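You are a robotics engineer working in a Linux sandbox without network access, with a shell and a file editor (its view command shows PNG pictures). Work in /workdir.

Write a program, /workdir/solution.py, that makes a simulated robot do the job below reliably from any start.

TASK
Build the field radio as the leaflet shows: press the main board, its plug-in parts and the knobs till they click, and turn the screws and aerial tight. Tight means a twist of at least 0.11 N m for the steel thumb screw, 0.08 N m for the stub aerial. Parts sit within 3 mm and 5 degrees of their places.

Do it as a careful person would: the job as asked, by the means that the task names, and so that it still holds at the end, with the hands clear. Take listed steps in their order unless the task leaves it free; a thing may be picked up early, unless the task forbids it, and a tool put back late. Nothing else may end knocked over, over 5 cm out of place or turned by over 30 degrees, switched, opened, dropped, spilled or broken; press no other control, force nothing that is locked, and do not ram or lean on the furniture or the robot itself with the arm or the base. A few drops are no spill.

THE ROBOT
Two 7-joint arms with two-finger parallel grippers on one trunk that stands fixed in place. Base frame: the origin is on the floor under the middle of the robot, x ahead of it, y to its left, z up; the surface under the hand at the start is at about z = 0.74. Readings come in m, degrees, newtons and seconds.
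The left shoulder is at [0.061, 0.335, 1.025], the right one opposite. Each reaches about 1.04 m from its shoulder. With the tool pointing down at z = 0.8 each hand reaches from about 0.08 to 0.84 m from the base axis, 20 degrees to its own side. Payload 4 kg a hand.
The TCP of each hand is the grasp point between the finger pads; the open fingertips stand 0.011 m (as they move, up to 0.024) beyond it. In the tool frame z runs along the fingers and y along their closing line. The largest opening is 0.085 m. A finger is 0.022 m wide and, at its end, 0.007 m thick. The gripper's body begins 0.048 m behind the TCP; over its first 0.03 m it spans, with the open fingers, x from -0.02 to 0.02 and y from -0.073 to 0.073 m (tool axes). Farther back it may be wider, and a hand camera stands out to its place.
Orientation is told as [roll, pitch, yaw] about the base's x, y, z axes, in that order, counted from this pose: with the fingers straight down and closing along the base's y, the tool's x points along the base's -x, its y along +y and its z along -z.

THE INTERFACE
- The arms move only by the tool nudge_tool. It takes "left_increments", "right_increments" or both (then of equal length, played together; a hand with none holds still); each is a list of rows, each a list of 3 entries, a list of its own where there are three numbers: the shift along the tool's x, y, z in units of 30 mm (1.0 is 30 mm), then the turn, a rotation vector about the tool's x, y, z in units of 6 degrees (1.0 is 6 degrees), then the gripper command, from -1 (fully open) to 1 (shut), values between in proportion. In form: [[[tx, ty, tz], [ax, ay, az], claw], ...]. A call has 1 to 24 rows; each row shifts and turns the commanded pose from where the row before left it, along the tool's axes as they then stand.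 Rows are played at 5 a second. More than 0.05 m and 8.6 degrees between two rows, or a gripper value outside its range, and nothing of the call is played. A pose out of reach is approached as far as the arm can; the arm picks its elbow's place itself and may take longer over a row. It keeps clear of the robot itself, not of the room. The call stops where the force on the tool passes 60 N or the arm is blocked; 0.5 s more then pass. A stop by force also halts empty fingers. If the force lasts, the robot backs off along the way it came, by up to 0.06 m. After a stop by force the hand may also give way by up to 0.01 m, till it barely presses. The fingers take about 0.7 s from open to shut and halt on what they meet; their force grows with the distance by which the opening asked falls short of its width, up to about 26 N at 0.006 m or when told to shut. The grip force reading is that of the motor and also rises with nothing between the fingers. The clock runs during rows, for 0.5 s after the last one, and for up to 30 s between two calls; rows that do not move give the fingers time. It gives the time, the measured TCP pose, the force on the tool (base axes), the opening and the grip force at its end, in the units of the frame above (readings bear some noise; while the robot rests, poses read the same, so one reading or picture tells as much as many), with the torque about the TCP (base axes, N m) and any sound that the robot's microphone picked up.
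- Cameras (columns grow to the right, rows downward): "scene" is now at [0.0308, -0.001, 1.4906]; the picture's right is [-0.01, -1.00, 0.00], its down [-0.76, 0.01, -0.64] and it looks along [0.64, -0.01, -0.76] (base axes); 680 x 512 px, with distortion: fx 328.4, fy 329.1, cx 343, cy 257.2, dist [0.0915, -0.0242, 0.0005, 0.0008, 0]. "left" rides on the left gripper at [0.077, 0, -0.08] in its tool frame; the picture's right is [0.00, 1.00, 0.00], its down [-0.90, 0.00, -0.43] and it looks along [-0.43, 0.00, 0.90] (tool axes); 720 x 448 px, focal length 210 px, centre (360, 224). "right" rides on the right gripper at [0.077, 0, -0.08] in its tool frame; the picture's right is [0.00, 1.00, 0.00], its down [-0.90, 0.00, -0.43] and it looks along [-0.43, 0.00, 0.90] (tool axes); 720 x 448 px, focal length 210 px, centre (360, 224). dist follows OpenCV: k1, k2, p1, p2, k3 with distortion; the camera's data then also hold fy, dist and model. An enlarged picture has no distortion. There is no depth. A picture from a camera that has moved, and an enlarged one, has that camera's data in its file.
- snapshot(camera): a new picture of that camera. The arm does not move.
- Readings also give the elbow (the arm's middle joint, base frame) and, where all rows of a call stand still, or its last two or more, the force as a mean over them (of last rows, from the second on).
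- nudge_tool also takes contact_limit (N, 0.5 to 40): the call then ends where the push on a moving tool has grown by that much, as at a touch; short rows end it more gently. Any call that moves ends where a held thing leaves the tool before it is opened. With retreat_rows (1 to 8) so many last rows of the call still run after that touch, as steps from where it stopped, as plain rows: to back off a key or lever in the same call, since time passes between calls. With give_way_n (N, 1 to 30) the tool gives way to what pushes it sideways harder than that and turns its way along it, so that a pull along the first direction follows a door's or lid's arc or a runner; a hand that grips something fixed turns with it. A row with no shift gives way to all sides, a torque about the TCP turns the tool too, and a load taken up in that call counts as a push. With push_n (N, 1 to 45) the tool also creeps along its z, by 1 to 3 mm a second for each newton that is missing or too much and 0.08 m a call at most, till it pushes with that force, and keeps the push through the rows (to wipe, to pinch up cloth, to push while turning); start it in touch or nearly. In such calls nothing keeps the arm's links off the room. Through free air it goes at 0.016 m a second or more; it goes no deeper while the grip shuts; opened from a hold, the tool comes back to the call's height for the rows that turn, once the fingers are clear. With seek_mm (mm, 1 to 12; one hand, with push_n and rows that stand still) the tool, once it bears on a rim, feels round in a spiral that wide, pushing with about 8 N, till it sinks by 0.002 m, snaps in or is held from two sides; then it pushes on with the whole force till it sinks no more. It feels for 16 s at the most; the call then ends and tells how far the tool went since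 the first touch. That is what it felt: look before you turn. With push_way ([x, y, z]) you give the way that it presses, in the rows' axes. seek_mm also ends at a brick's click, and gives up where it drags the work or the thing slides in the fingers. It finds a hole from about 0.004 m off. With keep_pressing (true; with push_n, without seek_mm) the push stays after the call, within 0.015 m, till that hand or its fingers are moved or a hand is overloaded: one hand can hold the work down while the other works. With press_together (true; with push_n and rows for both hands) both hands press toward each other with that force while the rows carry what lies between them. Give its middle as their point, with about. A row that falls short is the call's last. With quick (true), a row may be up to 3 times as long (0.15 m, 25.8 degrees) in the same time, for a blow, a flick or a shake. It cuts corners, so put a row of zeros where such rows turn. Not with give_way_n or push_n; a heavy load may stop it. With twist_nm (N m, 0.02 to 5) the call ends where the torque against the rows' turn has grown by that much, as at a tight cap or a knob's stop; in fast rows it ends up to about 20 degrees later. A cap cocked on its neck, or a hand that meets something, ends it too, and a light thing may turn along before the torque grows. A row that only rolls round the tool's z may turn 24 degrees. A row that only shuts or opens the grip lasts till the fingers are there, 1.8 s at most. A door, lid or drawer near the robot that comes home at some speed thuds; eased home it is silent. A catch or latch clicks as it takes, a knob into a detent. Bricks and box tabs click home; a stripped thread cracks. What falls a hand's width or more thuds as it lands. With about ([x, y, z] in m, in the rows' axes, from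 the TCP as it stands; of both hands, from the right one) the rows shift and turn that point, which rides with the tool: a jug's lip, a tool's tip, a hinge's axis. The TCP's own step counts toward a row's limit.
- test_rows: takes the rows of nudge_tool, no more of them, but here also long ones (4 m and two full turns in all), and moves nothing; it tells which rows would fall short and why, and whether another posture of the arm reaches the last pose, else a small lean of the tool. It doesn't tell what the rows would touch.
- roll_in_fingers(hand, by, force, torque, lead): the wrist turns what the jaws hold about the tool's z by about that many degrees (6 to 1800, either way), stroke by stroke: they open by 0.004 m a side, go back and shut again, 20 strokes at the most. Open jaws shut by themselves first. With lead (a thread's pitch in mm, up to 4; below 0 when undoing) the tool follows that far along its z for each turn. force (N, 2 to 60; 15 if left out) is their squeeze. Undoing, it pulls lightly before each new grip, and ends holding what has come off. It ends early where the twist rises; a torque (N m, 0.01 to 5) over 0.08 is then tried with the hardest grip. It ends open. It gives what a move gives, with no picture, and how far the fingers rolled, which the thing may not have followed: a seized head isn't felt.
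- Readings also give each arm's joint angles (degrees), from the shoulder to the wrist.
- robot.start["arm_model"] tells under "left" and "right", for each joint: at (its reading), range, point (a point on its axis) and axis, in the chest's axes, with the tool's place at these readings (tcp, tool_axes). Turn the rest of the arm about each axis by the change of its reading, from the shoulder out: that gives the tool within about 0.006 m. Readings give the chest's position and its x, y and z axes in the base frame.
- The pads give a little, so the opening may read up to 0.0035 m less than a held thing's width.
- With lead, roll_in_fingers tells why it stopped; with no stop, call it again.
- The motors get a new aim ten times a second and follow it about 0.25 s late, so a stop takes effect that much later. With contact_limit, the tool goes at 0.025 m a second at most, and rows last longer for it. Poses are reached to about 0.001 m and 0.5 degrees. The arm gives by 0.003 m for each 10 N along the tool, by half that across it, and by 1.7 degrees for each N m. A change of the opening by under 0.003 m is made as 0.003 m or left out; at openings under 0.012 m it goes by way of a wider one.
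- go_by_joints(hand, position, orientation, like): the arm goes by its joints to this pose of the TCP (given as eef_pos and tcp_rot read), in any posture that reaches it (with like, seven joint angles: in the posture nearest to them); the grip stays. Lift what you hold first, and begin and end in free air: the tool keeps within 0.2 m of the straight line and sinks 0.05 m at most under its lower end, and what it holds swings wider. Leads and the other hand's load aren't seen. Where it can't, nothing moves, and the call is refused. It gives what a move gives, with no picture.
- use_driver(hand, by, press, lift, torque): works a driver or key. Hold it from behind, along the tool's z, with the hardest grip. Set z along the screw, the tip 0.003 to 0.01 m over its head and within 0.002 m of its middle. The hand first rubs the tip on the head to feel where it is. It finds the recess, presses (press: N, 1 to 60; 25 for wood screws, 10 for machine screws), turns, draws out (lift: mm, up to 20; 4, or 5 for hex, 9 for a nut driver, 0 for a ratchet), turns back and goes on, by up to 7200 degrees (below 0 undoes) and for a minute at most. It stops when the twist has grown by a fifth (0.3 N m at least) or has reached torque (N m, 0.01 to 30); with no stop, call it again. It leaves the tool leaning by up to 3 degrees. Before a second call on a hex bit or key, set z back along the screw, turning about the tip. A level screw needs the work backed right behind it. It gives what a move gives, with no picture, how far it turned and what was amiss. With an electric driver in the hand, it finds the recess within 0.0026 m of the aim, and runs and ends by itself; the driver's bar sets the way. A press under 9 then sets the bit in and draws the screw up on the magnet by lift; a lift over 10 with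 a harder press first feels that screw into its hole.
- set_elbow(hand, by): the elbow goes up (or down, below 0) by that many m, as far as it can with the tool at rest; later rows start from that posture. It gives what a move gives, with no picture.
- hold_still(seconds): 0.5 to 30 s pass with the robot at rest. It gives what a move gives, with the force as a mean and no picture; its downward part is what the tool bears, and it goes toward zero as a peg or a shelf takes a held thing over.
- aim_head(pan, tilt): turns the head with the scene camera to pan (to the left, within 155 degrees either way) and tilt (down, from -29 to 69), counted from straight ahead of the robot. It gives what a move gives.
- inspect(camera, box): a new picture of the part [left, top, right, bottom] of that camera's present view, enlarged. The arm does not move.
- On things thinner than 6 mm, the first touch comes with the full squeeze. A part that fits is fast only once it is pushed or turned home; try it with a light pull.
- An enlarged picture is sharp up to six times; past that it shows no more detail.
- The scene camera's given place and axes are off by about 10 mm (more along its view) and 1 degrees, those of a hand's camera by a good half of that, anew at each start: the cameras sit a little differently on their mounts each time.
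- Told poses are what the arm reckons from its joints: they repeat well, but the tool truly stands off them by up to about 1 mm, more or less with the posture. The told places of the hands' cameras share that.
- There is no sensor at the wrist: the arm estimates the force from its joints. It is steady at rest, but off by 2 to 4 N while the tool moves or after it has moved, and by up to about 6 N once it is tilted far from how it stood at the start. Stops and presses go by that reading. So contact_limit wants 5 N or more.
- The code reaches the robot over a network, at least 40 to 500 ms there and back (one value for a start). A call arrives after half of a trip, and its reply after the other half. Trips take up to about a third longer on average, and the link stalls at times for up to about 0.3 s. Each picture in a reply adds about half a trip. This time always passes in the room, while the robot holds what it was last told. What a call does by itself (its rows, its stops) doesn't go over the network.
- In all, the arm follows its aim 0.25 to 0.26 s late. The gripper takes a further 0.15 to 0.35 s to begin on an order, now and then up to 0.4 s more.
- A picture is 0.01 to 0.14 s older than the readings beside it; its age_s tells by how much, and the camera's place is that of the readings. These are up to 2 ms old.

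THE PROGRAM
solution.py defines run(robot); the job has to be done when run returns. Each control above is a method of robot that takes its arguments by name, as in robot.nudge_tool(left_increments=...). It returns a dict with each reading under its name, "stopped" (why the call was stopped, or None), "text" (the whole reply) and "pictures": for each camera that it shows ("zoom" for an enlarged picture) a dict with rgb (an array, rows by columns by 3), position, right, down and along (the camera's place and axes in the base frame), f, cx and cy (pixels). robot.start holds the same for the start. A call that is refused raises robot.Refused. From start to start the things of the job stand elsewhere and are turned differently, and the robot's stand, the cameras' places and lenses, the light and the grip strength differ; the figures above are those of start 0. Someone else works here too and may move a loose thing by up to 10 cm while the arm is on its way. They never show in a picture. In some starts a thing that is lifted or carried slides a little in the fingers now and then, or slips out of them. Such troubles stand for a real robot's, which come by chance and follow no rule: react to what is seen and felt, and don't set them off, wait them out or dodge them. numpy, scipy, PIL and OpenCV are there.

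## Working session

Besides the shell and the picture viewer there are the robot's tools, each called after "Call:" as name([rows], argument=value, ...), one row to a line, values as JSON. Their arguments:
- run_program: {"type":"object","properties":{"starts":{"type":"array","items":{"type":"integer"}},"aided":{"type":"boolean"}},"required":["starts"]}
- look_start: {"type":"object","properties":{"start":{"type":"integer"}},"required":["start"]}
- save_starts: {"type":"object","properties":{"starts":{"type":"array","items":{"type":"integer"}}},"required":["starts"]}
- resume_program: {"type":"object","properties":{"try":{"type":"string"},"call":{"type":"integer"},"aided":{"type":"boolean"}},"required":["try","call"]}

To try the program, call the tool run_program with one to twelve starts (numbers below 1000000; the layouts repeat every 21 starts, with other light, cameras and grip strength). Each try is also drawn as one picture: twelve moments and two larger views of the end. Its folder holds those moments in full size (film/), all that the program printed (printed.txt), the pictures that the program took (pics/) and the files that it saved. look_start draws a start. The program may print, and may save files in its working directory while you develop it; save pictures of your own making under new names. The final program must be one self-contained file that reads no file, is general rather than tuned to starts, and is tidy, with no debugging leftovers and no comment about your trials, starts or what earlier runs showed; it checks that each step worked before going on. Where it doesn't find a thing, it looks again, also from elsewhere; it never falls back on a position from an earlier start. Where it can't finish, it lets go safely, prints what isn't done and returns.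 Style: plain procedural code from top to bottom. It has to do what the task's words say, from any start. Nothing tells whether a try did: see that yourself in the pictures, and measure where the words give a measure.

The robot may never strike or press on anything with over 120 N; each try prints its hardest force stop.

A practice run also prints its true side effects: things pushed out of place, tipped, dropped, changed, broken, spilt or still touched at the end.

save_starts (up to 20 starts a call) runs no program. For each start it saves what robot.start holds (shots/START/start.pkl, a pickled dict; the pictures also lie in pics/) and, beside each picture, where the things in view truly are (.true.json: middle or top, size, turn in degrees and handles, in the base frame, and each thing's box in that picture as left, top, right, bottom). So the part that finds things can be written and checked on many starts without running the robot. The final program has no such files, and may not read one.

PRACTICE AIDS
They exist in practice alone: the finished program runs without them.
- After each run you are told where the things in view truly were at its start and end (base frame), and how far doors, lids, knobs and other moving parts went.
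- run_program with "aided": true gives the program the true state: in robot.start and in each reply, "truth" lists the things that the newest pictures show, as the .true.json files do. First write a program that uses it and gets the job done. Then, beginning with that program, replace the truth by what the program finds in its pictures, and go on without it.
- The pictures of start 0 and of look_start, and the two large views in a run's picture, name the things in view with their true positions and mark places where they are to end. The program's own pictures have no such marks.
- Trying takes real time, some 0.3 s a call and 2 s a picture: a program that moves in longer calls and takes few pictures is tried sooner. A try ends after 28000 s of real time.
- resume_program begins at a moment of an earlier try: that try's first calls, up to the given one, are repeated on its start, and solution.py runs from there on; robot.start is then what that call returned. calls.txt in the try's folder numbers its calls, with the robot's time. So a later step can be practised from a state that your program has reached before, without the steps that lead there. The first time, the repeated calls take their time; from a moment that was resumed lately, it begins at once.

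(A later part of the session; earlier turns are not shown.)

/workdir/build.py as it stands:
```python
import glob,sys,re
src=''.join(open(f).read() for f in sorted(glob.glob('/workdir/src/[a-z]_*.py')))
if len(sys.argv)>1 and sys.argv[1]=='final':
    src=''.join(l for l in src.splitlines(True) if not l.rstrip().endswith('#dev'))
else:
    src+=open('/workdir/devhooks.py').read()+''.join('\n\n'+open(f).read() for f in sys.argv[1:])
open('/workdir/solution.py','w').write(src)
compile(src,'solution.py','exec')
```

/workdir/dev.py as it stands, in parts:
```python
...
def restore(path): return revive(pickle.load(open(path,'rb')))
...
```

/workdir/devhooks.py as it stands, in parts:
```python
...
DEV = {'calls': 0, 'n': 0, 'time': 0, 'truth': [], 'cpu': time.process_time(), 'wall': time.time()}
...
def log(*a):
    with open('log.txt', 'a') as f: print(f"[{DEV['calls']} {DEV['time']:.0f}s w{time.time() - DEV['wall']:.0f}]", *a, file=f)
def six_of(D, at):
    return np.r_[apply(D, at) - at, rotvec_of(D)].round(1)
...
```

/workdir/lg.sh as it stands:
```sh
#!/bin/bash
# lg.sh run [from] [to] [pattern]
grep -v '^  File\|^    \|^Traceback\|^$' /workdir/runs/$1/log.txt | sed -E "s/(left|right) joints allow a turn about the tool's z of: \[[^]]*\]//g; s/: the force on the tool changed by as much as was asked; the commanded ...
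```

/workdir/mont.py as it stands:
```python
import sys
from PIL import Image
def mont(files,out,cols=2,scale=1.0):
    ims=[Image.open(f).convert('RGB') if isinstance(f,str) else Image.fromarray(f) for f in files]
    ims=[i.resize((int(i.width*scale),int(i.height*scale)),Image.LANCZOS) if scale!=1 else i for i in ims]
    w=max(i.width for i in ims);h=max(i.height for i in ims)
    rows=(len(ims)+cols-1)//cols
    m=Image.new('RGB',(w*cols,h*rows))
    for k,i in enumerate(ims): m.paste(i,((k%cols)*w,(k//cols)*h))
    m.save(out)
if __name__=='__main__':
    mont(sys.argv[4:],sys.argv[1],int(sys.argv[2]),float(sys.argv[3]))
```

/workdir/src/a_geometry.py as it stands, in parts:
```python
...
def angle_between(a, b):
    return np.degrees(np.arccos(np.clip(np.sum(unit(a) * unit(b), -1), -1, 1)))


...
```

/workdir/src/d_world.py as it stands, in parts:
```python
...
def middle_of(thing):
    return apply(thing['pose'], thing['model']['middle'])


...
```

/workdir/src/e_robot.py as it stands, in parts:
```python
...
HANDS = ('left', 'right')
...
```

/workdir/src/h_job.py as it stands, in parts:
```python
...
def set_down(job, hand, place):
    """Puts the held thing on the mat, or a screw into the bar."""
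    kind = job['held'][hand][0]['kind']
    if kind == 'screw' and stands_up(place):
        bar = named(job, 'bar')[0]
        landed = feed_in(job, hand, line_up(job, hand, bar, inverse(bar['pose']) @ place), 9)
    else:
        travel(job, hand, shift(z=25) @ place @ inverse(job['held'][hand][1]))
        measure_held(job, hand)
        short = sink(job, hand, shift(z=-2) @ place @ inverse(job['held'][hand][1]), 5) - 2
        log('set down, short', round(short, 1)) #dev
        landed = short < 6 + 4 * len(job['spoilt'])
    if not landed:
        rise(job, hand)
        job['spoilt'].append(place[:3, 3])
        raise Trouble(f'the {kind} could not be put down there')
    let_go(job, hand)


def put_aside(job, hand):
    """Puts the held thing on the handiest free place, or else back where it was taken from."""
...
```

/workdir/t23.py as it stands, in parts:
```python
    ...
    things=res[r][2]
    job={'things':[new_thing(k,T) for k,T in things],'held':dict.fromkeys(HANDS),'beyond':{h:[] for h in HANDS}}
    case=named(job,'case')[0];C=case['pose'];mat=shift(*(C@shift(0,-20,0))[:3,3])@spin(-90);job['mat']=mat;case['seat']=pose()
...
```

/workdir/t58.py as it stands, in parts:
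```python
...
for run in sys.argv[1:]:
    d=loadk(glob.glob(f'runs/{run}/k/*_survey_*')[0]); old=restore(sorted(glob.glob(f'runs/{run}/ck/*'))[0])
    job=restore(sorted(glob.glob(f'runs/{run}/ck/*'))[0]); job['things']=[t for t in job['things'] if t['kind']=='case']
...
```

```bash
cd /workdir && export OMP_NUM_THREADS=1 OPENBLAS_NUM_THREADS=1; sed -i "s/'beyond':{h:\[\] for h in HANDS}}/'beyond':{h:[] for h in HANDS},'spoilt':[]}/" t23.py; (python t23.py 0 3 13 > o1.txt 2>&1 & python t23.py 8 12 14 > o2.txt 2>&1; wait); cat o1.txt o2.txt
cat > t59.py <<'EOF'
from dev import *
import dev
# put_aside offline
for run,n in (('014_start1',215),('014_start9',292),('014_start5',83),('014_start5',157),('014_start9',96)):
    ck=min(c for c in glob.glob(f'runs/{run}/ck/*') if int(os.path.basename(c)[:4])>=n); job=restore(ck)
    hand=[h for h in HANDS if job['held'][h]][0]
    dev.set_down=lambda job,hand,place: print(run,job['held'][hand][0]['kind'],'set down',place[:3,3].round(),angle_between(place[:3,2],Z).round())
    dev.lower=lambda *a: print(run,'back'); dev.let_go=lambda *a:None
    put_aside(job,hand)
EOF
python t59.py
```

```text
010_start0 board:1.2/l0>0(0s) processor:3.1/r10>10(0s) tuner:9.7/r1>0/l0>0(3s) display:1.4/r13>0(0s) crystal:13.2/l28>60/l5>5(15s) buzzer:27.5/r31>60/r30>60/r10>10(12s) battery:0.9/r2>0(0s) shield:8.3/l11>10(0s) lid:0.9/l10>10(0s) screw:11.1/l40>51/r1>0(2s) screw:16.4/r0>0/l40>51/l1>0(2s) screw:14.4/r56>40/l6>5(1s) screw:18.8/r6>0/l40>50/r5>5(2s) knob:0.4/r1>0(1s) knob:0.5/r10>10(1s) knob:6.4/l59>30(1s) aerial:0.7/r0>0(0s)
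Traceback (most recent call last):
  File "/workdir/t23.py", line 16, in <module>
    out.append(f"{kind}:{p['cost']:.1f}"+''.join(f"{'/' if i%2==0 else '>'}{x[0][0] if i%2==0 else ''}{x[2]}" for i,x in enumerate(rt))+f"({time.time()-t0:.0f}s)")
                                         ~~~~~~~^^^^^^^^^^^^^^^^^^^^^^^^^^^^^^^^^^^^^^^^^^^^^^^^^^^^^^^^^^^^^^^^^^^^^^^^^^^^^^^^^^^^^^^
  File "/workdir/t23.py", line 16, in <genexpr>
    out.append(f"{kind}:{p['cost']:.1f}"+''.join(f"{'/' if i%2==0 else '>'}{x[0][0] if i%2==0 else ''}{x[2]}" for i,x in enumerate(rt))+f"({time.time()-t0:.0f}s)")
                                                                            ~~~~^^^
TypeError: 'float' object is not subscriptable
011_start9 board:1.2/l0>0(0s) processor:3.1/r10>10(0s) tuner:5.4/r21>20(0s) display:1.1/r1>0(0s) crystal:16.2/r28>30/r60>30(10s) buzzer:1.4/r10>10(1s) battery:3.6/l19>20(0s) shield:3.2/r23>20(0s) lid:1.1/l10>10(0s) screw:12.8/r49>40/r0>0(5s) screw:16.9/r7>0/l40>50/l0>0(2s) screw:13.1/l48>40/l5>5(2s) screw:19.0/r6>10/l40>50/r5>5(2s) knob:0.4/r1>0(1s) knob:0.4/r2>0(2s) knob:0.1/l1>0(0s) aerial:0.7/r0>0(0s)
011_start14 board:1.0/l0>0(0s) processor:10.3/r18>20/l0>0(2s) tuner:2.5/l5>5(0s) display:13.9/r28>10/l0>0(4s) crystal:14.2/r2>0/r60>30(11s) buzzer:4.8/l25>20(1s) battery:1.2/l1>0(0s) shield:6.1/r1>0/l0>0(3s) lid:0.9/l5>5(0s) screw:17.0/r39>50/l1>0(5s) screw:12.9/l51>40/l1>0(3s) screw:11.7/l29>60/l1>0(2s) screw:18.1/l59>40/l10>10(3s) knob:0.4/r4>5(1s) knob:0.4/l4>0(1s) knob:1.1/r11>10(1s) aerial:4.7/r10>10(0s)
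010_start11 board:1.0/l1>0(0s) processor:8.3/r15>0/l0>0(2s) tuner:5.9/l20>20(0s) display:3.8/l20>20(0s) crystal:19.9/r9>50/l60>30(9s) buzzer:0.5/l2>0(1s) battery:11.0/r42>50/l0>0(4s) shield:0.3/l1>0(0s) lid:1.7/l10>10(0s) screw:10.7/l36>49/l1>0(2s) screw:16.2/r3>0/r40>49/l1>0(3s) screw:23.7/r24>0/l40>49/l1>0(4s) screw:20.2/r44>50/l5>5(4s) knob:0.4/l2>0(1s) knob:0.4/l2>0(1s) knob:7.1/l48>40(0s) aerial:6.0/l5>5(0s)
014_start1 screw set down [ 566. -345.  755.] 1.0
014_start9 aerial set down [ 645. -386.  752.] 0.0
014_start5 back
014_start5 tuner set down [698. -50. 752.] 0.0
014_start9 back
```

```bash
cd /workdir && cat > e6.py <<'EOF'
_attempt = attempt
def attempt(step, job, *arguments):
    try:
        return _attempt(step, job, *arguments)
    except Exception:
        log('CRASH', traceback.format_exc()[-1200:].replace('\n', ' | '))
        DEV['crashes'] = DEV.get('crashes', 0) + 1
        if DEV['crashes'] > 4: job['vain searches'] = 9
        return False
_survey = survey
def survey(job):
    _survey(job)
    log([(t['kind'], middle_of(t).round().tolist()) for t in job['things']], [six_of(job['lens'][h]['error'], np.zeros(3)) for h in HANDS])
EOF
python build.py e6.py
```

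```text
(no output)
```

Call:
run_program(starts=[21,23,25,39], aided=true)

```text
start 21: the program ran to its end; ended at 2462 s after 900 calls; force stops 0; side effects: none; picture: runs/015_start21/film.png
truly, at the start (base frame, m): orange battery middle [0.553, 0.093, 0.761], turned 115.0 degrees; radio lid middle [0.77, 0.3, 0.78], turned -90.0 degrees; green main board middle [0.645, 0.295, 0.771], turned -90.0 degrees; red tuner module middle [0.753, -0.176, 0.76], turned 37.0 degrees; blue processor module middle [0.643, -0.312, 0.76], turned -177.0 degrees; purple display module middle [0.69, -0.422, 0.751], turned 66.0 degrees; silver crystal middle [0.562, -0.067, 0.758], turned -8.0 degrees; black buzzer middle [0.884, -0.241, 0.749], turned 165.0 degrees; tin shield middle [0.799, 0.126, 0.762], turned 93.0 degrees; steel thumb screw middle [0.575, -0.109, 0.762], turned 102.0 degrees; steel thumb screw middle [0.535, -0.173, 0.762], turned 35.0 degrees; steel thumb screw middle [0.625, -0.385, 0.762], turned 94.0 degrees; steel thumb screw middle [0.74, -0.26, 0.762], turned -33.0 degrees; black radio knob middle [0.596, -0.164, 0.761], turned 151.0 degrees; black radio knob middle [0.494, -0.248, 0.751], turned -87.0 degrees; black radio knob middle [0.823, -0.376, 0.761], turned -144.0 degrees
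truly, at the end (base frame, m): orange battery middle [0.705, -0.068, 0.765], turned 90.0 degrees; radio lid middle [0.705, 0.019, 0.802], turned -90.0 degrees; green main board middle [0.715, 0.031, 0.767], turned -90.0 degrees; red tuner module middle [0.715, 0.083, 0.773], turned -90.0 degrees; blue processor module middle [0.715, 0.049, 0.774], turned -90.0 degrees; purple display module middle [0.715, -0.025, 0.774], turned -91.0 degrees; silver crystal middle [0.715, 0.026, 0.773], turned 90.0 degrees; black buzzer middle [0.715, 0.006, 0.774], turned 180.0 degrees; tin shield middle [0.715, 0.083, 0.775], turned 90.0 degrees; steel thumb screw middle [0.755, -0.081, 0.794], turned 31.0 degrees; steel thumb screw middle [0.655, -0.081, 0.794], turned -126.0 degrees; steel thumb screw middle [0.655, 0.119, 0.794], turned -80.0 degrees; steel thumb screw middle [0.755, 0.119, 0.794], turned -44.0 degrees; black radio knob middle [0.667, 0.027, 0.802], turned 167.0 degrees; black radio knob middle [0.667, -0.023, 0.802], turned 143.0 degrees; black radio knob middle [0.667, 0.077, 0.802], turned -80.0 degrees
Trouble: the screw is not where it was.
The radio is built.

start 23: the program ran to its end; ended at 182 s after 97 calls; force stops 0; side effects: none; picture: runs/015_start23/film.png
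truly, at the start (base frame, m): orange battery middle [0.596, 0.136, 0.761], turned -23.0 degrees; radio lid middle [0.77, 0.4, 0.78], turned -90.0 degrees; green main board middle [0.645, 0.395, 0.771], turned -90.0 degrees; red tuner module middle [0.896, -0.112, 0.748], turned 11.0 degrees; blue processor module middle [0.616, -0.291, 0.76], turned 58.0 degrees; purple display module middle [0.755, -0.195, 0.761], turned 168.0 degrees; silver crystal middle [0.724, -0.269, 0.758], turned -126.0 degrees; black buzzer middle [0.613, -0.238, 0.761], turned 87.0 degrees; tin shield middle [0.622, -0.164, 0.762], turned -163.0 degrees; steel thumb screw middle [0.57, -0.009, 0.762], turned -126.0 degrees; steel thumb screw middle [0.54, -0.149, 0.762], turned 4.0 degrees; steel thumb screw middle [0.615, 0.081, 0.762], turned -27.0 degrees; steel thumb screw middle [0.768, -0.019, 0.762], turned -105.0 degrees; black radio knob middle [0.653, -0.043, 0.761], turned 141.0 degrees; black radio knob middle [0.531, -0.069, 0.761], turned 177.0 degrees; black radio knob middle [0.488, 0.029, 0.751], turned -89.0 degrees
truly, at the end (base frame, m): orange battery middle [0.596, 0.136, 0.761], turned -23.0 degrees; radio lid middle [0.77, 0.4, 0.78], turned -90.0 degrees; green main board middle [0.645, 0.395, 0.771], turned -90.0 degrees; red tuner module middle [0.896, -0.112, 0.748], turned 11.0 degrees; blue processor module middle [0.616, -0.291, 0.76], turned 58.0 degrees; purple display module middle [0.755, -0.195, 0.761], turned 168.0 degrees; silver crystal middle [0.724, -0.269, 0.758], turned -126.0 degrees; black buzzer middle [0.613, -0.238, 0.761], turned 87.0 degrees; tin shield middle [0.622, -0.164, 0.762], turned -163.0 degrees; steel thumb screw middle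 [0.57, -0.009, 0.762], turned -126.0 degrees; steel thumb screw middle [0.54, -0.149, 0.762], turned 4.0 degrees; steel thumb screw middle [0.615, 0.081, 0.762], turned -27.0 degrees; steel thumb screw middle [0.768, -0.019, 0.762], turned -105.0 degrees; black radio knob middle [0.653, -0.043, 0.761], turned 141.0 degrees; black radio knob middle [0.531, -0.069, 0.761], turned 177.0 degrees; black radio knob middle [0.488, 0.029, 0.751], turned -89.0 degrees
Trouble: the case is not to be seen.
Trouble: the case is not to be seen.
Trouble: the case is not to be seen.
Not done: board, processor, tuner, display, crystal, buzzer, battery, shield, lid, screw, knob, aerial.

start 25: the program ran to its end; ended at 2768 s after 974 calls; force stops 0; side effects: none; picture: runs/015_start25/film.png
truly, at the start (base frame, m): orange battery middle [0.509, 0.32, 0.759], turned 108.0 degrees; radio lid middle [0.77, 0.35, 0.78], turned -90.0 degrees; green main board middle [0.645, 0.345, 0.771], turned -90.0 degrees; red tuner module middle [0.727, -0.103, 0.76], turned 92.0 degrees; blue processor module middle [0.869, -0.279, 0.75], turned 158.0 degrees; purple display module middle [0.76, -0.321, 0.761], turned -124.0 degrees; silver crystal middle [0.611, 0.097, 0.758], turned 89.0 degrees; black buzzer middle [0.604, -0.417, 0.749], turned 30.0 degrees; tin shield middle [0.522, 0.107, 0.762], turned -178.0 degrees; steel thumb screw middle [0.542, -0.167, 0.762], turned 142.0 degrees; steel thumb screw middle [0.662, -0.114, 0.762], turned -88.0 degrees; steel thumb screw middle [0.493, -0.045, 0.748], turned 161.0 degrees; steel thumb screw middle [0.846, -0.333, 0.762], turned 135.0 degrees; black radio knob middle [0.551, -0.062, 0.761], turned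 -155.0 degrees; black radio knob middle [0.637, -0.196, 0.761], turned 24.0 degrees; black radio knob middle [0.835, -0.133, 0.761], turned 97.0 degrees
truly, at the end (base frame, m): orange battery middle [0.705, -0.017, 0.765], turned 90.0 degrees; radio lid middle [0.705, 0.069, 0.802], turned -90.0 degrees; green main board middle [0.715, 0.081, 0.767], turned -90.0 degrees; red tuner module middle [0.715, 0.133, 0.773], turned -90.0 degrees; blue processor module middle [0.715, 0.099, 0.774], turned -91.0 degrees; purple display module middle [0.715, 0.025, 0.774], turned -89.0 degrees; silver crystal middle [0.715, 0.076, 0.773], turned 90.0 degrees; tin shield middle [0.715, 0.133, 0.775], turned 90.0 degrees; steel thumb screw middle [0.655, -0.031, 0.794], turned 147.0 degrees; steel thumb screw middle [0.655, 0.169, 0.794], turned 27.0 degrees; steel thumb screw middle [0.755, 0.169, 0.794], turned 143.0 degrees; steel thumb screw middle [0.755, -0.031, 0.794], turned -44.0 degrees; black radio knob middle [0.667, 0.027, 0.802], turned -150.0 degrees; black radio knob middle [0.667, 0.077, 0.802], turned 45.0 degrees; black radio knob middle [0.667, 0.127, 0.802], turned 149.0 degrees; stub aerial middle [0.713, -0.013, 0.842], turned -46.0 degrees
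Trouble: the board slipped out of the fingers.
Trouble: the board slipped out of the fingers.
Trouble: the display slipped out of the fingers.
Trouble: the fingers missed the crystal.
Trouble: the fingers missed the crystal.
Trouble: the screw slipped out of the fingers.
Trouble: the knob is not where it was.
The radio is built.

start 39: the program ran to its end; ended at 2444 s after 816 calls; force stops 0; side effects: none; picture: runs/015_start39/film.png
truly, at the start (base frame, m): orange battery middle [0.517, 0.437, 0.761], turned -136.0 degrees; radio lid middle [0.77, 0.5, 0.78], turned -90.0 degrees; green main board middle [0.645, 0.495, 0.771], turned -90.0 degrees; red tuner module middle [0.757, -0.205, 0.76], turned 143.0 degrees; blue processor module middle [0.824, 0.247, 0.76], turned -13.0 degrees; purple display module middle [0.841, -0.171, 0.761], turned 40.0 degrees; silver crystal middle [0.539, 0.157, 0.758], turned -49.0 degrees; black buzzer middle [0.549, 0.115, 0.761], turned -75.0 degrees; tin shield middle [0.629, -0.094, 0.762], turned 68.0 degrees; steel thumb screw middle [0.651, 0.027, 0.762], turned 127.0 degrees; steel thumb screw middle [0.581, 0.061, 0.762], turned 24.0 degrees; steel thumb screw middle [0.561, 0.212, 0.762], turned -29.0 degrees; steel thumb screw middle [0.493, -0.077, 0.752], turned -164.0 degrees; black radio knob middle [0.484, 0.039, 0.749], turned 172.0 degrees; black radio knob middle [0.604, -0.038, 0.761], turned 47.0 degrees; black radio knob middle [0.745, -0.089, 0.761], turned 117.0 degrees
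truly, at the end (base frame, m): orange battery middle [0.705, 0.131, 0.765], turned 90.0 degrees; radio lid middle [0.705, 0.219, 0.802], turned -90.0 degrees; blue processor module middle [0.715, 0.249, 0.774], turned -90.0 degrees; purple display module middle [0.715, 0.175, 0.774], turned -90.0 degrees; silver crystal middle [0.715, 0.226, 0.773], turned 90.0 degrees; tin shield middle [0.715, 0.283, 0.775], turned 90.0 degrees; steel thumb screw middle [0.755, 0.319, 0.794], turned 65.0 degrees; steel thumb screw middle [0.655, 0.119, 0.794], turned -120.0 degrees; steel thumb screw middle [0.655, 0.319, 0.794], turned 92.0 degrees; steel thumb screw middle [0.755, 0.119, 0.794], turned -49.0 degrees; black radio knob middle [0.667, 0.277, 0.802], turned 80.0 degrees; black radio knob middle [0.667, 0.227, 0.802], turned 71.0 degrees; black radio knob middle [0.667, 0.177, 0.802], turned 154.0 degrees; stub aerial middle [0.713, 0.137, 0.842], turned -73.0 degrees
Trouble: the fingers missed the tuner.
Trouble: the fingers missed the tuner.
The radio is built.
```

```bash
cd /workdir; for r in 21 25 39; do W=170 ./lg.sh 015_start$r 0 9999 "\] pick|FEED|SOUGHT|PRESSED|FELT|TROUBLE|set down|CRASH|rose to" | sed "s/^\[\([0-9]*\) [0-9]*s w[0-9]*\]/$r:\1/; s/roll_in_fingers.*| //; s/ spare.*off/ /; s/<err.*//" | cut -c1-110 > o$r.txt; done; cat o21.txt; tail -1 runs/015_start*/log.txt | cut -c1-100
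```

```text
21:84 pick board left short -0.4 width 17.7 17.7 lean 1.0  [-0.2 -0.3 0.2 0.2 -0.2 0.1]
21:94 FEED board short 0.9 rim 4.5 lean 0.0 off [0.4 0.1]
21:95 PRESSED board True short -0.5
21:110 pick processor right short -0.5 width 18 18.0 lean 10.0  [-0.2 0.1 0.6 -0.1 -0.1 0.1]
21:120 FEED processor short 6.3 rim 7 lean 10.0 off [0.2 0.8]
21:121 SOUGHT short 0.6 off [-1.6 0.9]
21:122 PRESSED processor False short -1.4
21:132 FELT processor True -1.7 
21:144 pick tuner right short -0.1 width 30.0 30.0 lean 0.0  [ 0.6 0.6 -0.2 0.1 0.1 -0.1]
21:151 set down, short 1.7
21:164 pick tuner left short -0.3 width 30.0 30.0 lean 0.0  [ 0.1 0.1 0.1 -0.1 -0.1 0.3]
21:174 FEED tuner short 6.8 rim 7 lean 1.0 off [ 0.3 -0. ]
21:175 SOUGHT short -0.2 off [-0.4 0.8]
21:176 PRESSED tuner True short -0.4
21:184 FELT tuner True -1.1 
21:197 pick display right short -0.5 width 22 21.9 lean 5.0  [-0.2 0.1 -0.4 0.2 0.1 0.3]
21:208 FEED display short 5.0 rim 7 lean 10.0 off [0.1 0.3]
21:209 PRESSED display True short -1.6
21:217 FELT display True -0.9 
21:227 pick crystal right short -0.0 width 21 20.7 lean 0.0  [ 0.4 -0.1 0. -0.1 -0.1 -0.2]
21:234 set down, short -1.6
21:255 pick crystal right short 0.1 width 21 20.7 lean 60.0  [ 0.3 -0.9 -0.6 0.3 0.1 -0.2]
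21:263 set down, short 1.4
21:276 pick crystal left short 0.8 width 21 20.7 lean 10.0  [ 0.1 -0.3 -0.8 0.2 -0.1 -0.1]
21:286 FEED crystal short 6.9 rim 7 lean 22.0 off [-0.4 -0.7]
21:287 SOUGHT short 1.8 off [-1.1 1. ]
21:288 PRESSED crystal True short -0.3
21:302 pick buzzer right short 0.1 width 15 14.4 lean 40.0  [-0.5 0.3 -0.6 -0.2 0.1 -0.1]
21:310 set down, short 1.6
21:324 pick buzzer left short 0.8 width 15 14.7 lean 41.0  [ 1.4 -0.4 -0.5 0. 0.2 0.2]
21:332 set down, short 0.8
21:343 pick buzzer left short 0.7 width 15 14.7 lean 40.0  [ 0.4 0.4 -1. -0.1 0.1 0.1]
21:351 set down, short 0.5
21:370 pick buzzer left short -0.2 width 15 14.7 lean 10.0  [-0.3 0.1 -0.2 -0.2 -0.1 -0. ]
21:380 FEED buzzer short 0.7 rim 7 lean 10.0 off [0.5 0. ]
21:381 PRESSED buzzer True short -5.9
21:395 pick battery right short 0.0 width 48 48.0 lean 0.0  [ 0.1 0. -0.4 0.1 -0.1 0.2]
21:405 FEED battery short 2.1 rim 6.8 lean 6.0 off [0.5 0.2]
21:406 PRESSED battery False short 1.7
21:415 FELT battery True -1.4 
21:427 pick shield left short 1.2 width 30 30.0 lean 10.0  [ 0.1 -0.2 -1.1 0.1 0.1 -0.1]
21:437 FEED shield short 0.5 rim 3.9 lean 10.0 off [ 0.3 -0.6]
21:438 PRESSED shield True short -1.3
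21:445 FELT shield True -1.2 
21:461 pick lid left short -0.2 width 12.2 12.9 lean 10.0  [-0.2 0.2 0.5 0.1 -0.2 0. ]
21:470 FEED lid short 0.0 rim 4 lean 10.0 off [ 0.7 -0.1]
21:471 PRESSED lid False short 0.0
21:485 pick screw right short 0.6 width 20 20.1 lean 50.0  [-0.3 1.1 -1.4 -0.1 -0.1 -0.3]
21:497 FEED screw short 0.8 rim 9 lean 40.0 off [ 0.2 -0. ]
21:508 pick screw right short -0.5 width 20 19.5 lean 0.0  [ 0.1 -0.3 -0.3 0.1 -0.1 -0.2]
21:518 FEED screw short 5.8 rim 8.7 lean 0.0 off [ 0.4 -0.2]
21:519 PRESSED screw short 5.8
21:526 fingers rolled: 451.0 strokes: 5 st
21:540 pick screw left short 0.2 width 20 20.1 lean 40.0  [-0.6 0.2 -0.1 0.2 -0.2 -0.1]
21:551 FEED screw short 8.7 rim 9 lean 50.0 off [-0.4 -0.3]
21:552 SOUGHT short 0.2 off [-8.4 -0.4]
21:559 TROUBLE the screw is not where it was
21:586 pick screw right short -0.3 width 20 20.1 lean 0.0  [ 0.4 -0.5 -0. 0.1 0.4 -0.1]
21:593 set down, short -0.3
21:607 pick screw left short -0.4 width 20 19.5 lean 40.0  [-0.3 -0.8 -0.3 0. 0.1 -0.3]
21:617 FEED screw short 8.9 rim 9 lean 50.0 off [-0.3 -0.4]
21:618 SOUGHT short -0.0 off [-0.9 -0.4]
21:629 pick screw left short 0.4 width 20 19.5 lean 0.0  [ 0.4 -0.4 -0.8 -0.4 0.1 0.1]
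21:639 FEED screw short 6.4 rim 8.7 lean 0.0 off [-0. 0.3]
21:640 PRESSED screw short 6.4
21:647 fingers rolled: 451.0 strokes: 5 sto
21:661 pick screw right short 0.5 width 20 20.1 lean 0.0  [ 0.1 0.2 -0.5 0.1 -0.2 0.2]
21:668 set down, short 0.4
21:681 pick screw left short 0.3 width 20 19.5 lean 40.0  [ 0. -0.3 -0.3 -0.2 -0. 0.2]
21:692 FEED screw short 0.2 rim 9 lean 50.0 off [-0.3 -0.3]
21:703 pick screw left short -0.2 width 20 19.5 lean 5.0  [-0.2 0.1 -0.2 -0.2 0. 0.1]
21:713 FEED screw short 3.4 rim 8.7 lean 6.0 off [0.5 0.3]
21:714 PRESSED screw short 3.4
21:721 fingers rolled: 450.0 strokes: 5 stop
21:734 pick screw left short 0.3 width 20 19.5 lean 40.0  [ 0.3 0.6 -1.3 0.1 0.2 -0.3]
21:745 FEED screw short 0.2 rim 9 lean 50.0 off [-0.6 -0.7]
21:758 pick screw right short 0.4 width 20 20.1 lean 5.0  [ 0.6 -0. -0.5 0.1 -0.3 -0.3]
21:768 FEED screw short 6.0 rim 8.7 lean 5.0 off [0.8 0.8]
21:769 PRESSED screw short 3.1
21:776 fingers rolled: 446.0 strokes: 5 st
21:788 pick knob right short 1.0 width 22.3 21.9 lean 10.0  [ 0.5 -0.4 -0.7 0.1 0.5 0. ]
21:798 FEED knob short 7.5 rim 9.5 lean 10.0 off [ 0.5 -0.1]
21:799 PRESSED knob True short -3.3
21:811 pick knob right short 0.1 width 22.3 21.6 lean 0.0  [ 0. -0.5 -0.5 0.1 0.2 -0. ]
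21:821 FEED knob short 8.2 rim 9.5 lean 0.0 off [ 0.1 -0.2]
21:822 SOUGHT short 1.4 off [-0.6 -0.6]
21:823 PRESSED knob True short -0.6
21:838 pick knob left short 0.7 width 22.3 21.6 lean 50.0  [ 0.2 -0.1 -0.5 -0.2 -0.2 -0. ]
21:848 FEED knob short 8.2 rim 9.5 lean 40.0 off [-0. -0.3]
21:849 SOUGHT short 1.1 off [-0.3 -0.6]
21:851 PRESSED knob False short -0.3
21:861 FELT knob True -1.2 
21:871 pick aerial right short 0.0 width 14 14.7 lean 0.0  [-0. 0.5 -0. -0. 0.1 0. ]
21:881 FEED aerial short 2.4 rim 7 lean 1.0 off [ 0.4 -0.1]
21:882 PRESSED aerial short 2.3
21:887 fingers rolled: 373.0 strokes: 6 stotail: option used in invalid context -- 1
```

View /workdir/runs/015_start21/film.png

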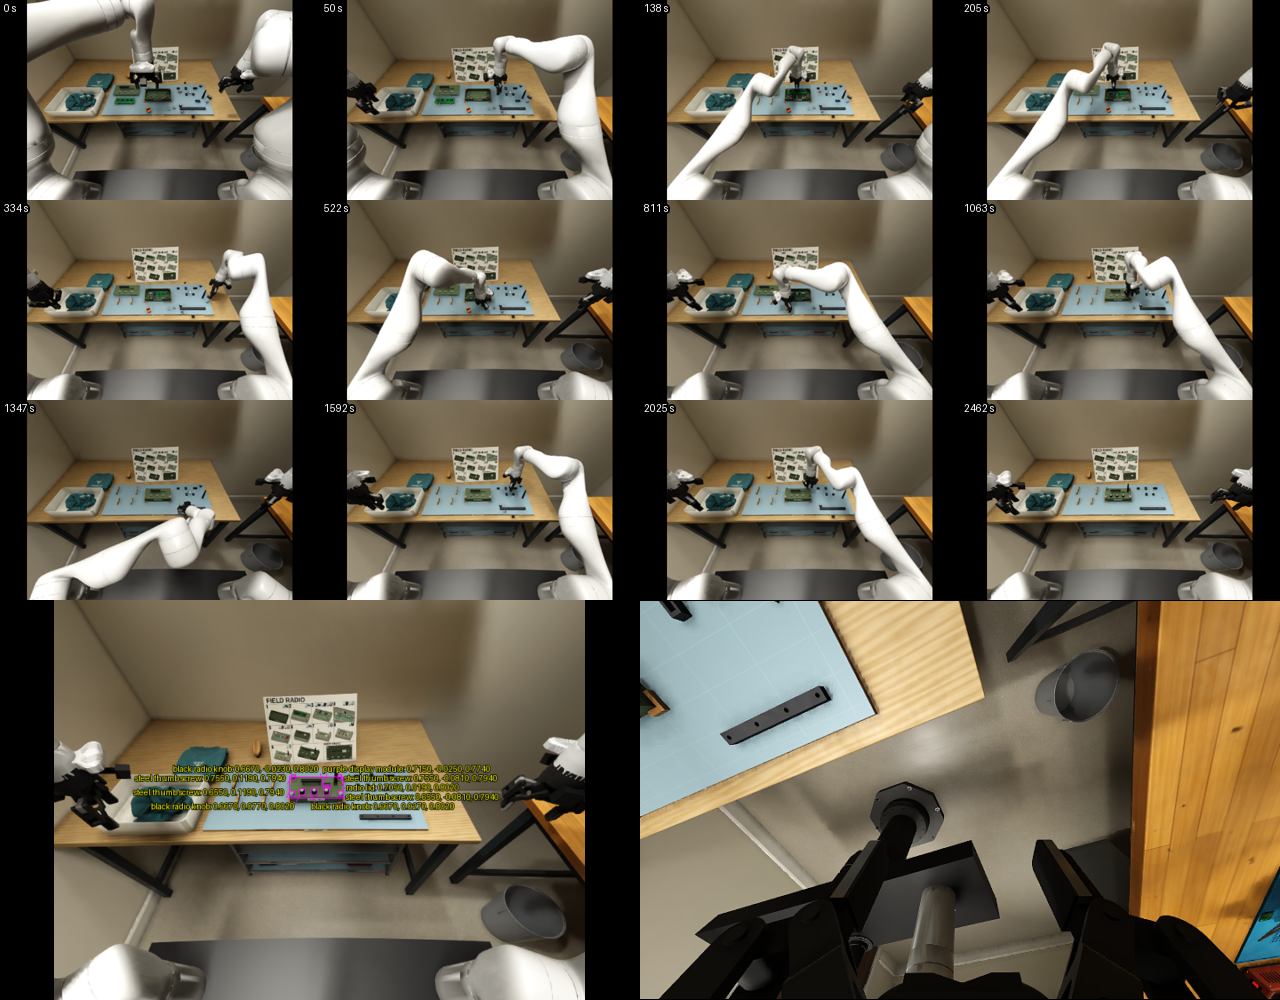

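```bash
cd /workdir && grep -v "\] *$" o25.txt | awk '!/ pick /||/short -?[2-9]/||1' | sed -E 's/ \[[-0-9. ]*\]$//; s/ lean/ L/; s/short/s/; s/width/w/' | paste -sd'|' | fold -w 4000; echo; sed -E 's/ \[[-0-9. ]*\]$//; s/ lean/ L/; s/short/s/; s/width/w/' o39.txt | paste -sd'|' | fold -w 4000
```

```text
25:84 TROUBLE the board slipped out of the fingers|25:112 TROUBLE the board slipped out of the fingers|25:150 PRESSED board True s -0.3|25:171 set down, s -0.6|25:197 PRESSED processor True s -2.0|25:205 FELT processor True -2.0 |25:223 set down, s -0.1|25:245 PRESSED tuner True s -0.4|25:253 FELT tuner True -0.2 |25:267 TROUBLE the display slipped out of the fingers|25:305 PRESSED display True s -0.3|25:315 FELT display True -1.0 |25:339 set down, s -0.8|25:353 TROUBLE the fingers missed the crystal|25:362 TROUBLE the fingers missed the crystal|25:379 set down, s 0.0|25:405 PRESSED crystal True s -1.6|25:426 set down, s 0.0|25:448 set down, s 0.2|25:478 PRESSED buzzer True s -1.3|25:503 PRESSED battery False s 1.1|25:528 PRESSED shield True s -0.5|25:536 FELT shield True -0.8 |25:562 PRESSED lid False s 1.7|25:583 set down, s 0.3|25:628 PRESSED screw s 5.9|25:635 fingers rolled: 456.0 strokes: 5 stop|25:684 PRESSED screw s 6.6|25:691 fingers rolled: 450.0 strokes: 6 sto|25:709 TROUBLE the screw slipped out of the fingers|25:773 PRESSED screw s 5.3|25:780 fingers rolled: 456.0 strokes: 5 sto|25:830 PRESSED screw s 6.6|25:837 fingers rolled: 440.0 strokes: 5 stop|25:845 TROUBLE the knob is not where it was|25:886 PRESSED knob True s -3.3|25:909 PRESSED knob True s -1.2|25:933 PRESSED knob True s -0.5|25:956 PRESSED aerial s 2.8|25:961 fingers rolled: 209.0 strokes: 4 stopp

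39:81 pick board left s -0.9 w 17.7 17.5 L 0.0 |39:91 FEED board s 1.8 rim 4.5 L 1.0 off|39:92 PRESSED board True s 0.6|39:105 pick processor left s 0.9 w 40 39.9 L 10.0 |39:115 FEED processor s 5.1 rim 7 L 10.0 off|39:116 PRESSED processor True s -0.2|39:123 FELT processor True -2.1 |39:133 pick tuner left s 19.2 w 30.0 37.2 L 28.0 |39:135 TROUBLE the fingers missed the tuner|39:143 pick tuner left s 19.8 w 30.0 37.2 L 28.0 |39:145 TROUBLE the fingers missed the tuner|39:156 pick tuner right s 0.1 w 30.0 30.0 L 5.0 |39:163 set down, s -0.3|39:176 pick tuner left s 0.9 w 14.7 14.8 L 0.0 |39:186 FEED tuner s 4.6 rim 7 L 1.0 off|39:187 PRESSED tuner True s -1.1|39:194 FELT tuner True -0.9 |39:206 pick display right s -0.1 w 28 28.1 L 20.0 |39:213 set down, s 0.2|39:226 pick display left s -0.1 w 22 22.4 L 0.0 |39:236 FEED display s 5.4 rim 7 L 1.0 off|39:237 PRESSED display True s -0.1|39:245 FELT display True -1.0 |39:257 pick crystal right s 0.1 w 21 20.9 L 40.0 |39:265 set down, s 0.5|39:278 pick crystal left s -0.4 w 21 20.9 L 0.0 |39:288 FEED crystal s 0.8 rim 7 L 6.0 off|39:290 PRESSED crystal False s -0.8|39:298 FELT crystal True -1.0 |39:316 pick buzzer left s 0.5 w 15 14.8 L 0.0 |39:326 FEED buzzer s 1.0 rim 7 L 1.0 off|39:327 PRESSED buzzer True s 0.0|39:339 pick battery left s 0.1 w 48 47.9 L 0.0 |39:349 FEED battery s 0.4 rim 6.8 L 0.0 off|39:350 PRESSED battery False s 0.3|39:362 pick shield left s 0.2 w 40 39.9 L 0.0 |39:372 FEED shield s 0.4 rim 3.9 L 1.0 off|39:373 PRESSED shield True s -1.0|39:381 FELT shield True -1.4 |39:398 pick lid left s -0.6 w 12.2 13.3 L 11.0 |39:407 FEED lid s -0.0 rim 4 L 10.0 off|39:408 PRESSED lid False s -0.0|39:423 pick screw right s 0.3 w 20 19.8 L 39.0 |39:434 FEED screw s 9.1 rim 9 L 51.0 off|39:435 SOUGHT s 0.3 off|39:448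 pick screw left s 0.5 w 20 19.8 L 0.0 |39:458 FEED screw s 5.6 rim 8.7 L 0.0 off|39:459 PRESSED screw s 5.6|39:466 fingers rolled: 456.0 strokes: 5 stop|39:480 pick screw right s 0.3 w 20 20.1 L 40.0 |39:491 FEED screw s -0.3 rim 9 L 50.0 off|39:504 pick screw left s -0.1 w 20 20.1 L 0.0 |39:514 FEED screw s 5.8 rim 8.7 L 0.0 off|39:515 PRESSED screw s 5.8|39:522 fingers rolled: 455.0 strokes: 5 stop|39:534 pick screw left s -0.4 w 20 19.8 L 18.0 |39:541 set down, s 0.9|39:554 pick screw right s -0.0 w 20 20.1 L 40.0 |39:565 FEED screw s 0.0 rim 9 L 50.0 off|39:578 pick screw left s -0.9 w 20 20.1 L 0.0 |39:587 FEED screw s 6.8 rim 8.7 L 0.0 off|39:588 PRESSED screw s 6.8|39:595 fingers rolled: 454.0 strokes: 5 stopp|39:609 pick screw left s 1.1 w 20 20.1 L 60.0 |39:616 set down, s 0.4|39:631 pick screw right s -0.5 w 20 19.8 L 40.0 |39:641 FEED screw s 9.6 rim 9 L 50.0 off|39:642 SOUGHT s 1.1 off|39:655 pick screw left s 0.1 w 20 20.1 L 5.0 |39:665 FEED screw s 5.7 rim 8.7 L 5.0 off|39:666 PRESSED screw s 5.7|39:673 fingers rolled: 450.0 strokes: 5 sto|39:685 pick knob left s -0.4 w 22.3 21.7 L 0.0 |39:695 FEED knob s 1.3 rim 9.5 L 1.0 off|39:696 PRESSED knob True s -0.2|39:712 pick knob right s -0.2 w 22.3 21.7 L 20.0 |39:722 FEED knob s 7.6 rim 9.5 L 20.0 off|39:723 PRESSED knob True s -0.5|39:738 pick knob left s -0.1 w 22.3 22.0 L 30.0 |39:745 set down, s 0.5|39:759 pick knob left s 0.1 w 22.3 21.7 L 60.0 |39:769 FEED knob s 1.3 rim 9.5 L 30.0 off|39:770 PRESSED knob True s 0.1|39:782 pick aerial left s 0.5 w 14 14.8 L 13.0 |39:792 FEED aerial s -1.0 rim 7 L 13.0 off|39:793 PRESSED aerial s -1.1|39:794 fingers rolled: 12.0 strokes: 2 stopp|39:807 fingers rolled: 312.0 strokes: 4 stop
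```

```bash
cd /workdir && ls runs/015_start23 runs/015_start23/k runs/015_start23/pics | head -50; cat runs/015_start23/log.txt | cut -c1-200
```

```text
runs/015_start23:
calls.txt
film
film.png
k
log.txt
pics
printed.txt
solution.py
texts.txt

runs/015_start23/k:
0000_find_case_.pkl

runs/015_start23/pics:
000_left.json
000_left.png
000_right.json
000_right.png
000_scene.json
000_scene.png
008_left.json
008_left.png
014_right.json
014_right.png
021_left.json
021_left.png
027_right.json
027_right.png
033_left.json
033_left.png
039_right.json
039_right.png
040_left.json
040_left.png
042_right.json
042_right.png
049_left.json
049_left.png
055_right.json
055_right.png
062_left.json
062_left.png
068_right.json
068_right.png
074_left.json
074_left.png
080_right.json
080_right.png
081_left.json
[31 60s w51] TROUBLE the case is not to be seen
[63 118s w96] TROUBLE the case is not to be seen
[95 176s w144] TROUBLE the case is not to be seen
```

```bash
cd /workdir; ls runs | tail -20; ls runs/015_start23/pics | head -40; wc -l src/*.py; cat runs/015_start23/printed.txt | head -30
```

```text
011_start6
011_start7
011_start8
011_start9
012_start13
012_start4
012_start5
012_start9
013_start13
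013_start4
013_start5
013_start9
014_start1
014_start13
014_start5
014_start9
015_start21
015_start23
015_start25
015_start39
000_left.json
000_left.png
000_right.json
000_right.png
000_scene.json
000_scene.png
008_left.json
008_left.png
014_right.json
014_right.png
021_left.json
021_left.png
027_right.json
027_right.png
033_left.json
033_left.png
039_right.json
039_right.png
040_left.json
040_left.png
042_right.json
042_right.png
049_left.json
049_left.png
055_right.json
055_right.png
062_left.json
062_left.png
068_right.json
068_right.png
074_left.json
074_left.png
080_right.json
080_right.png
081_left.json
081_left.png
082_right.json
082_right.png
088_left.json
088_left.png
   240 src/a_geometry.py
   136 src/b_models.py
   111 src/c_fit.py
   286 src/d_search.py
    98 src/d_world.py
   334 src/e_robot.py
   326 src/f_scene.py
   268 src/g_plan.py
   616 src/h_job.py
  2415 total
Trouble: the case is not to be seen.
Trouble: the case is not to be seen.
Trouble: the case is not to be seen.
Not done: board, processor, tuner, display, crystal, buzzer, battery, shield, lid, screw, knob, aerial.
```

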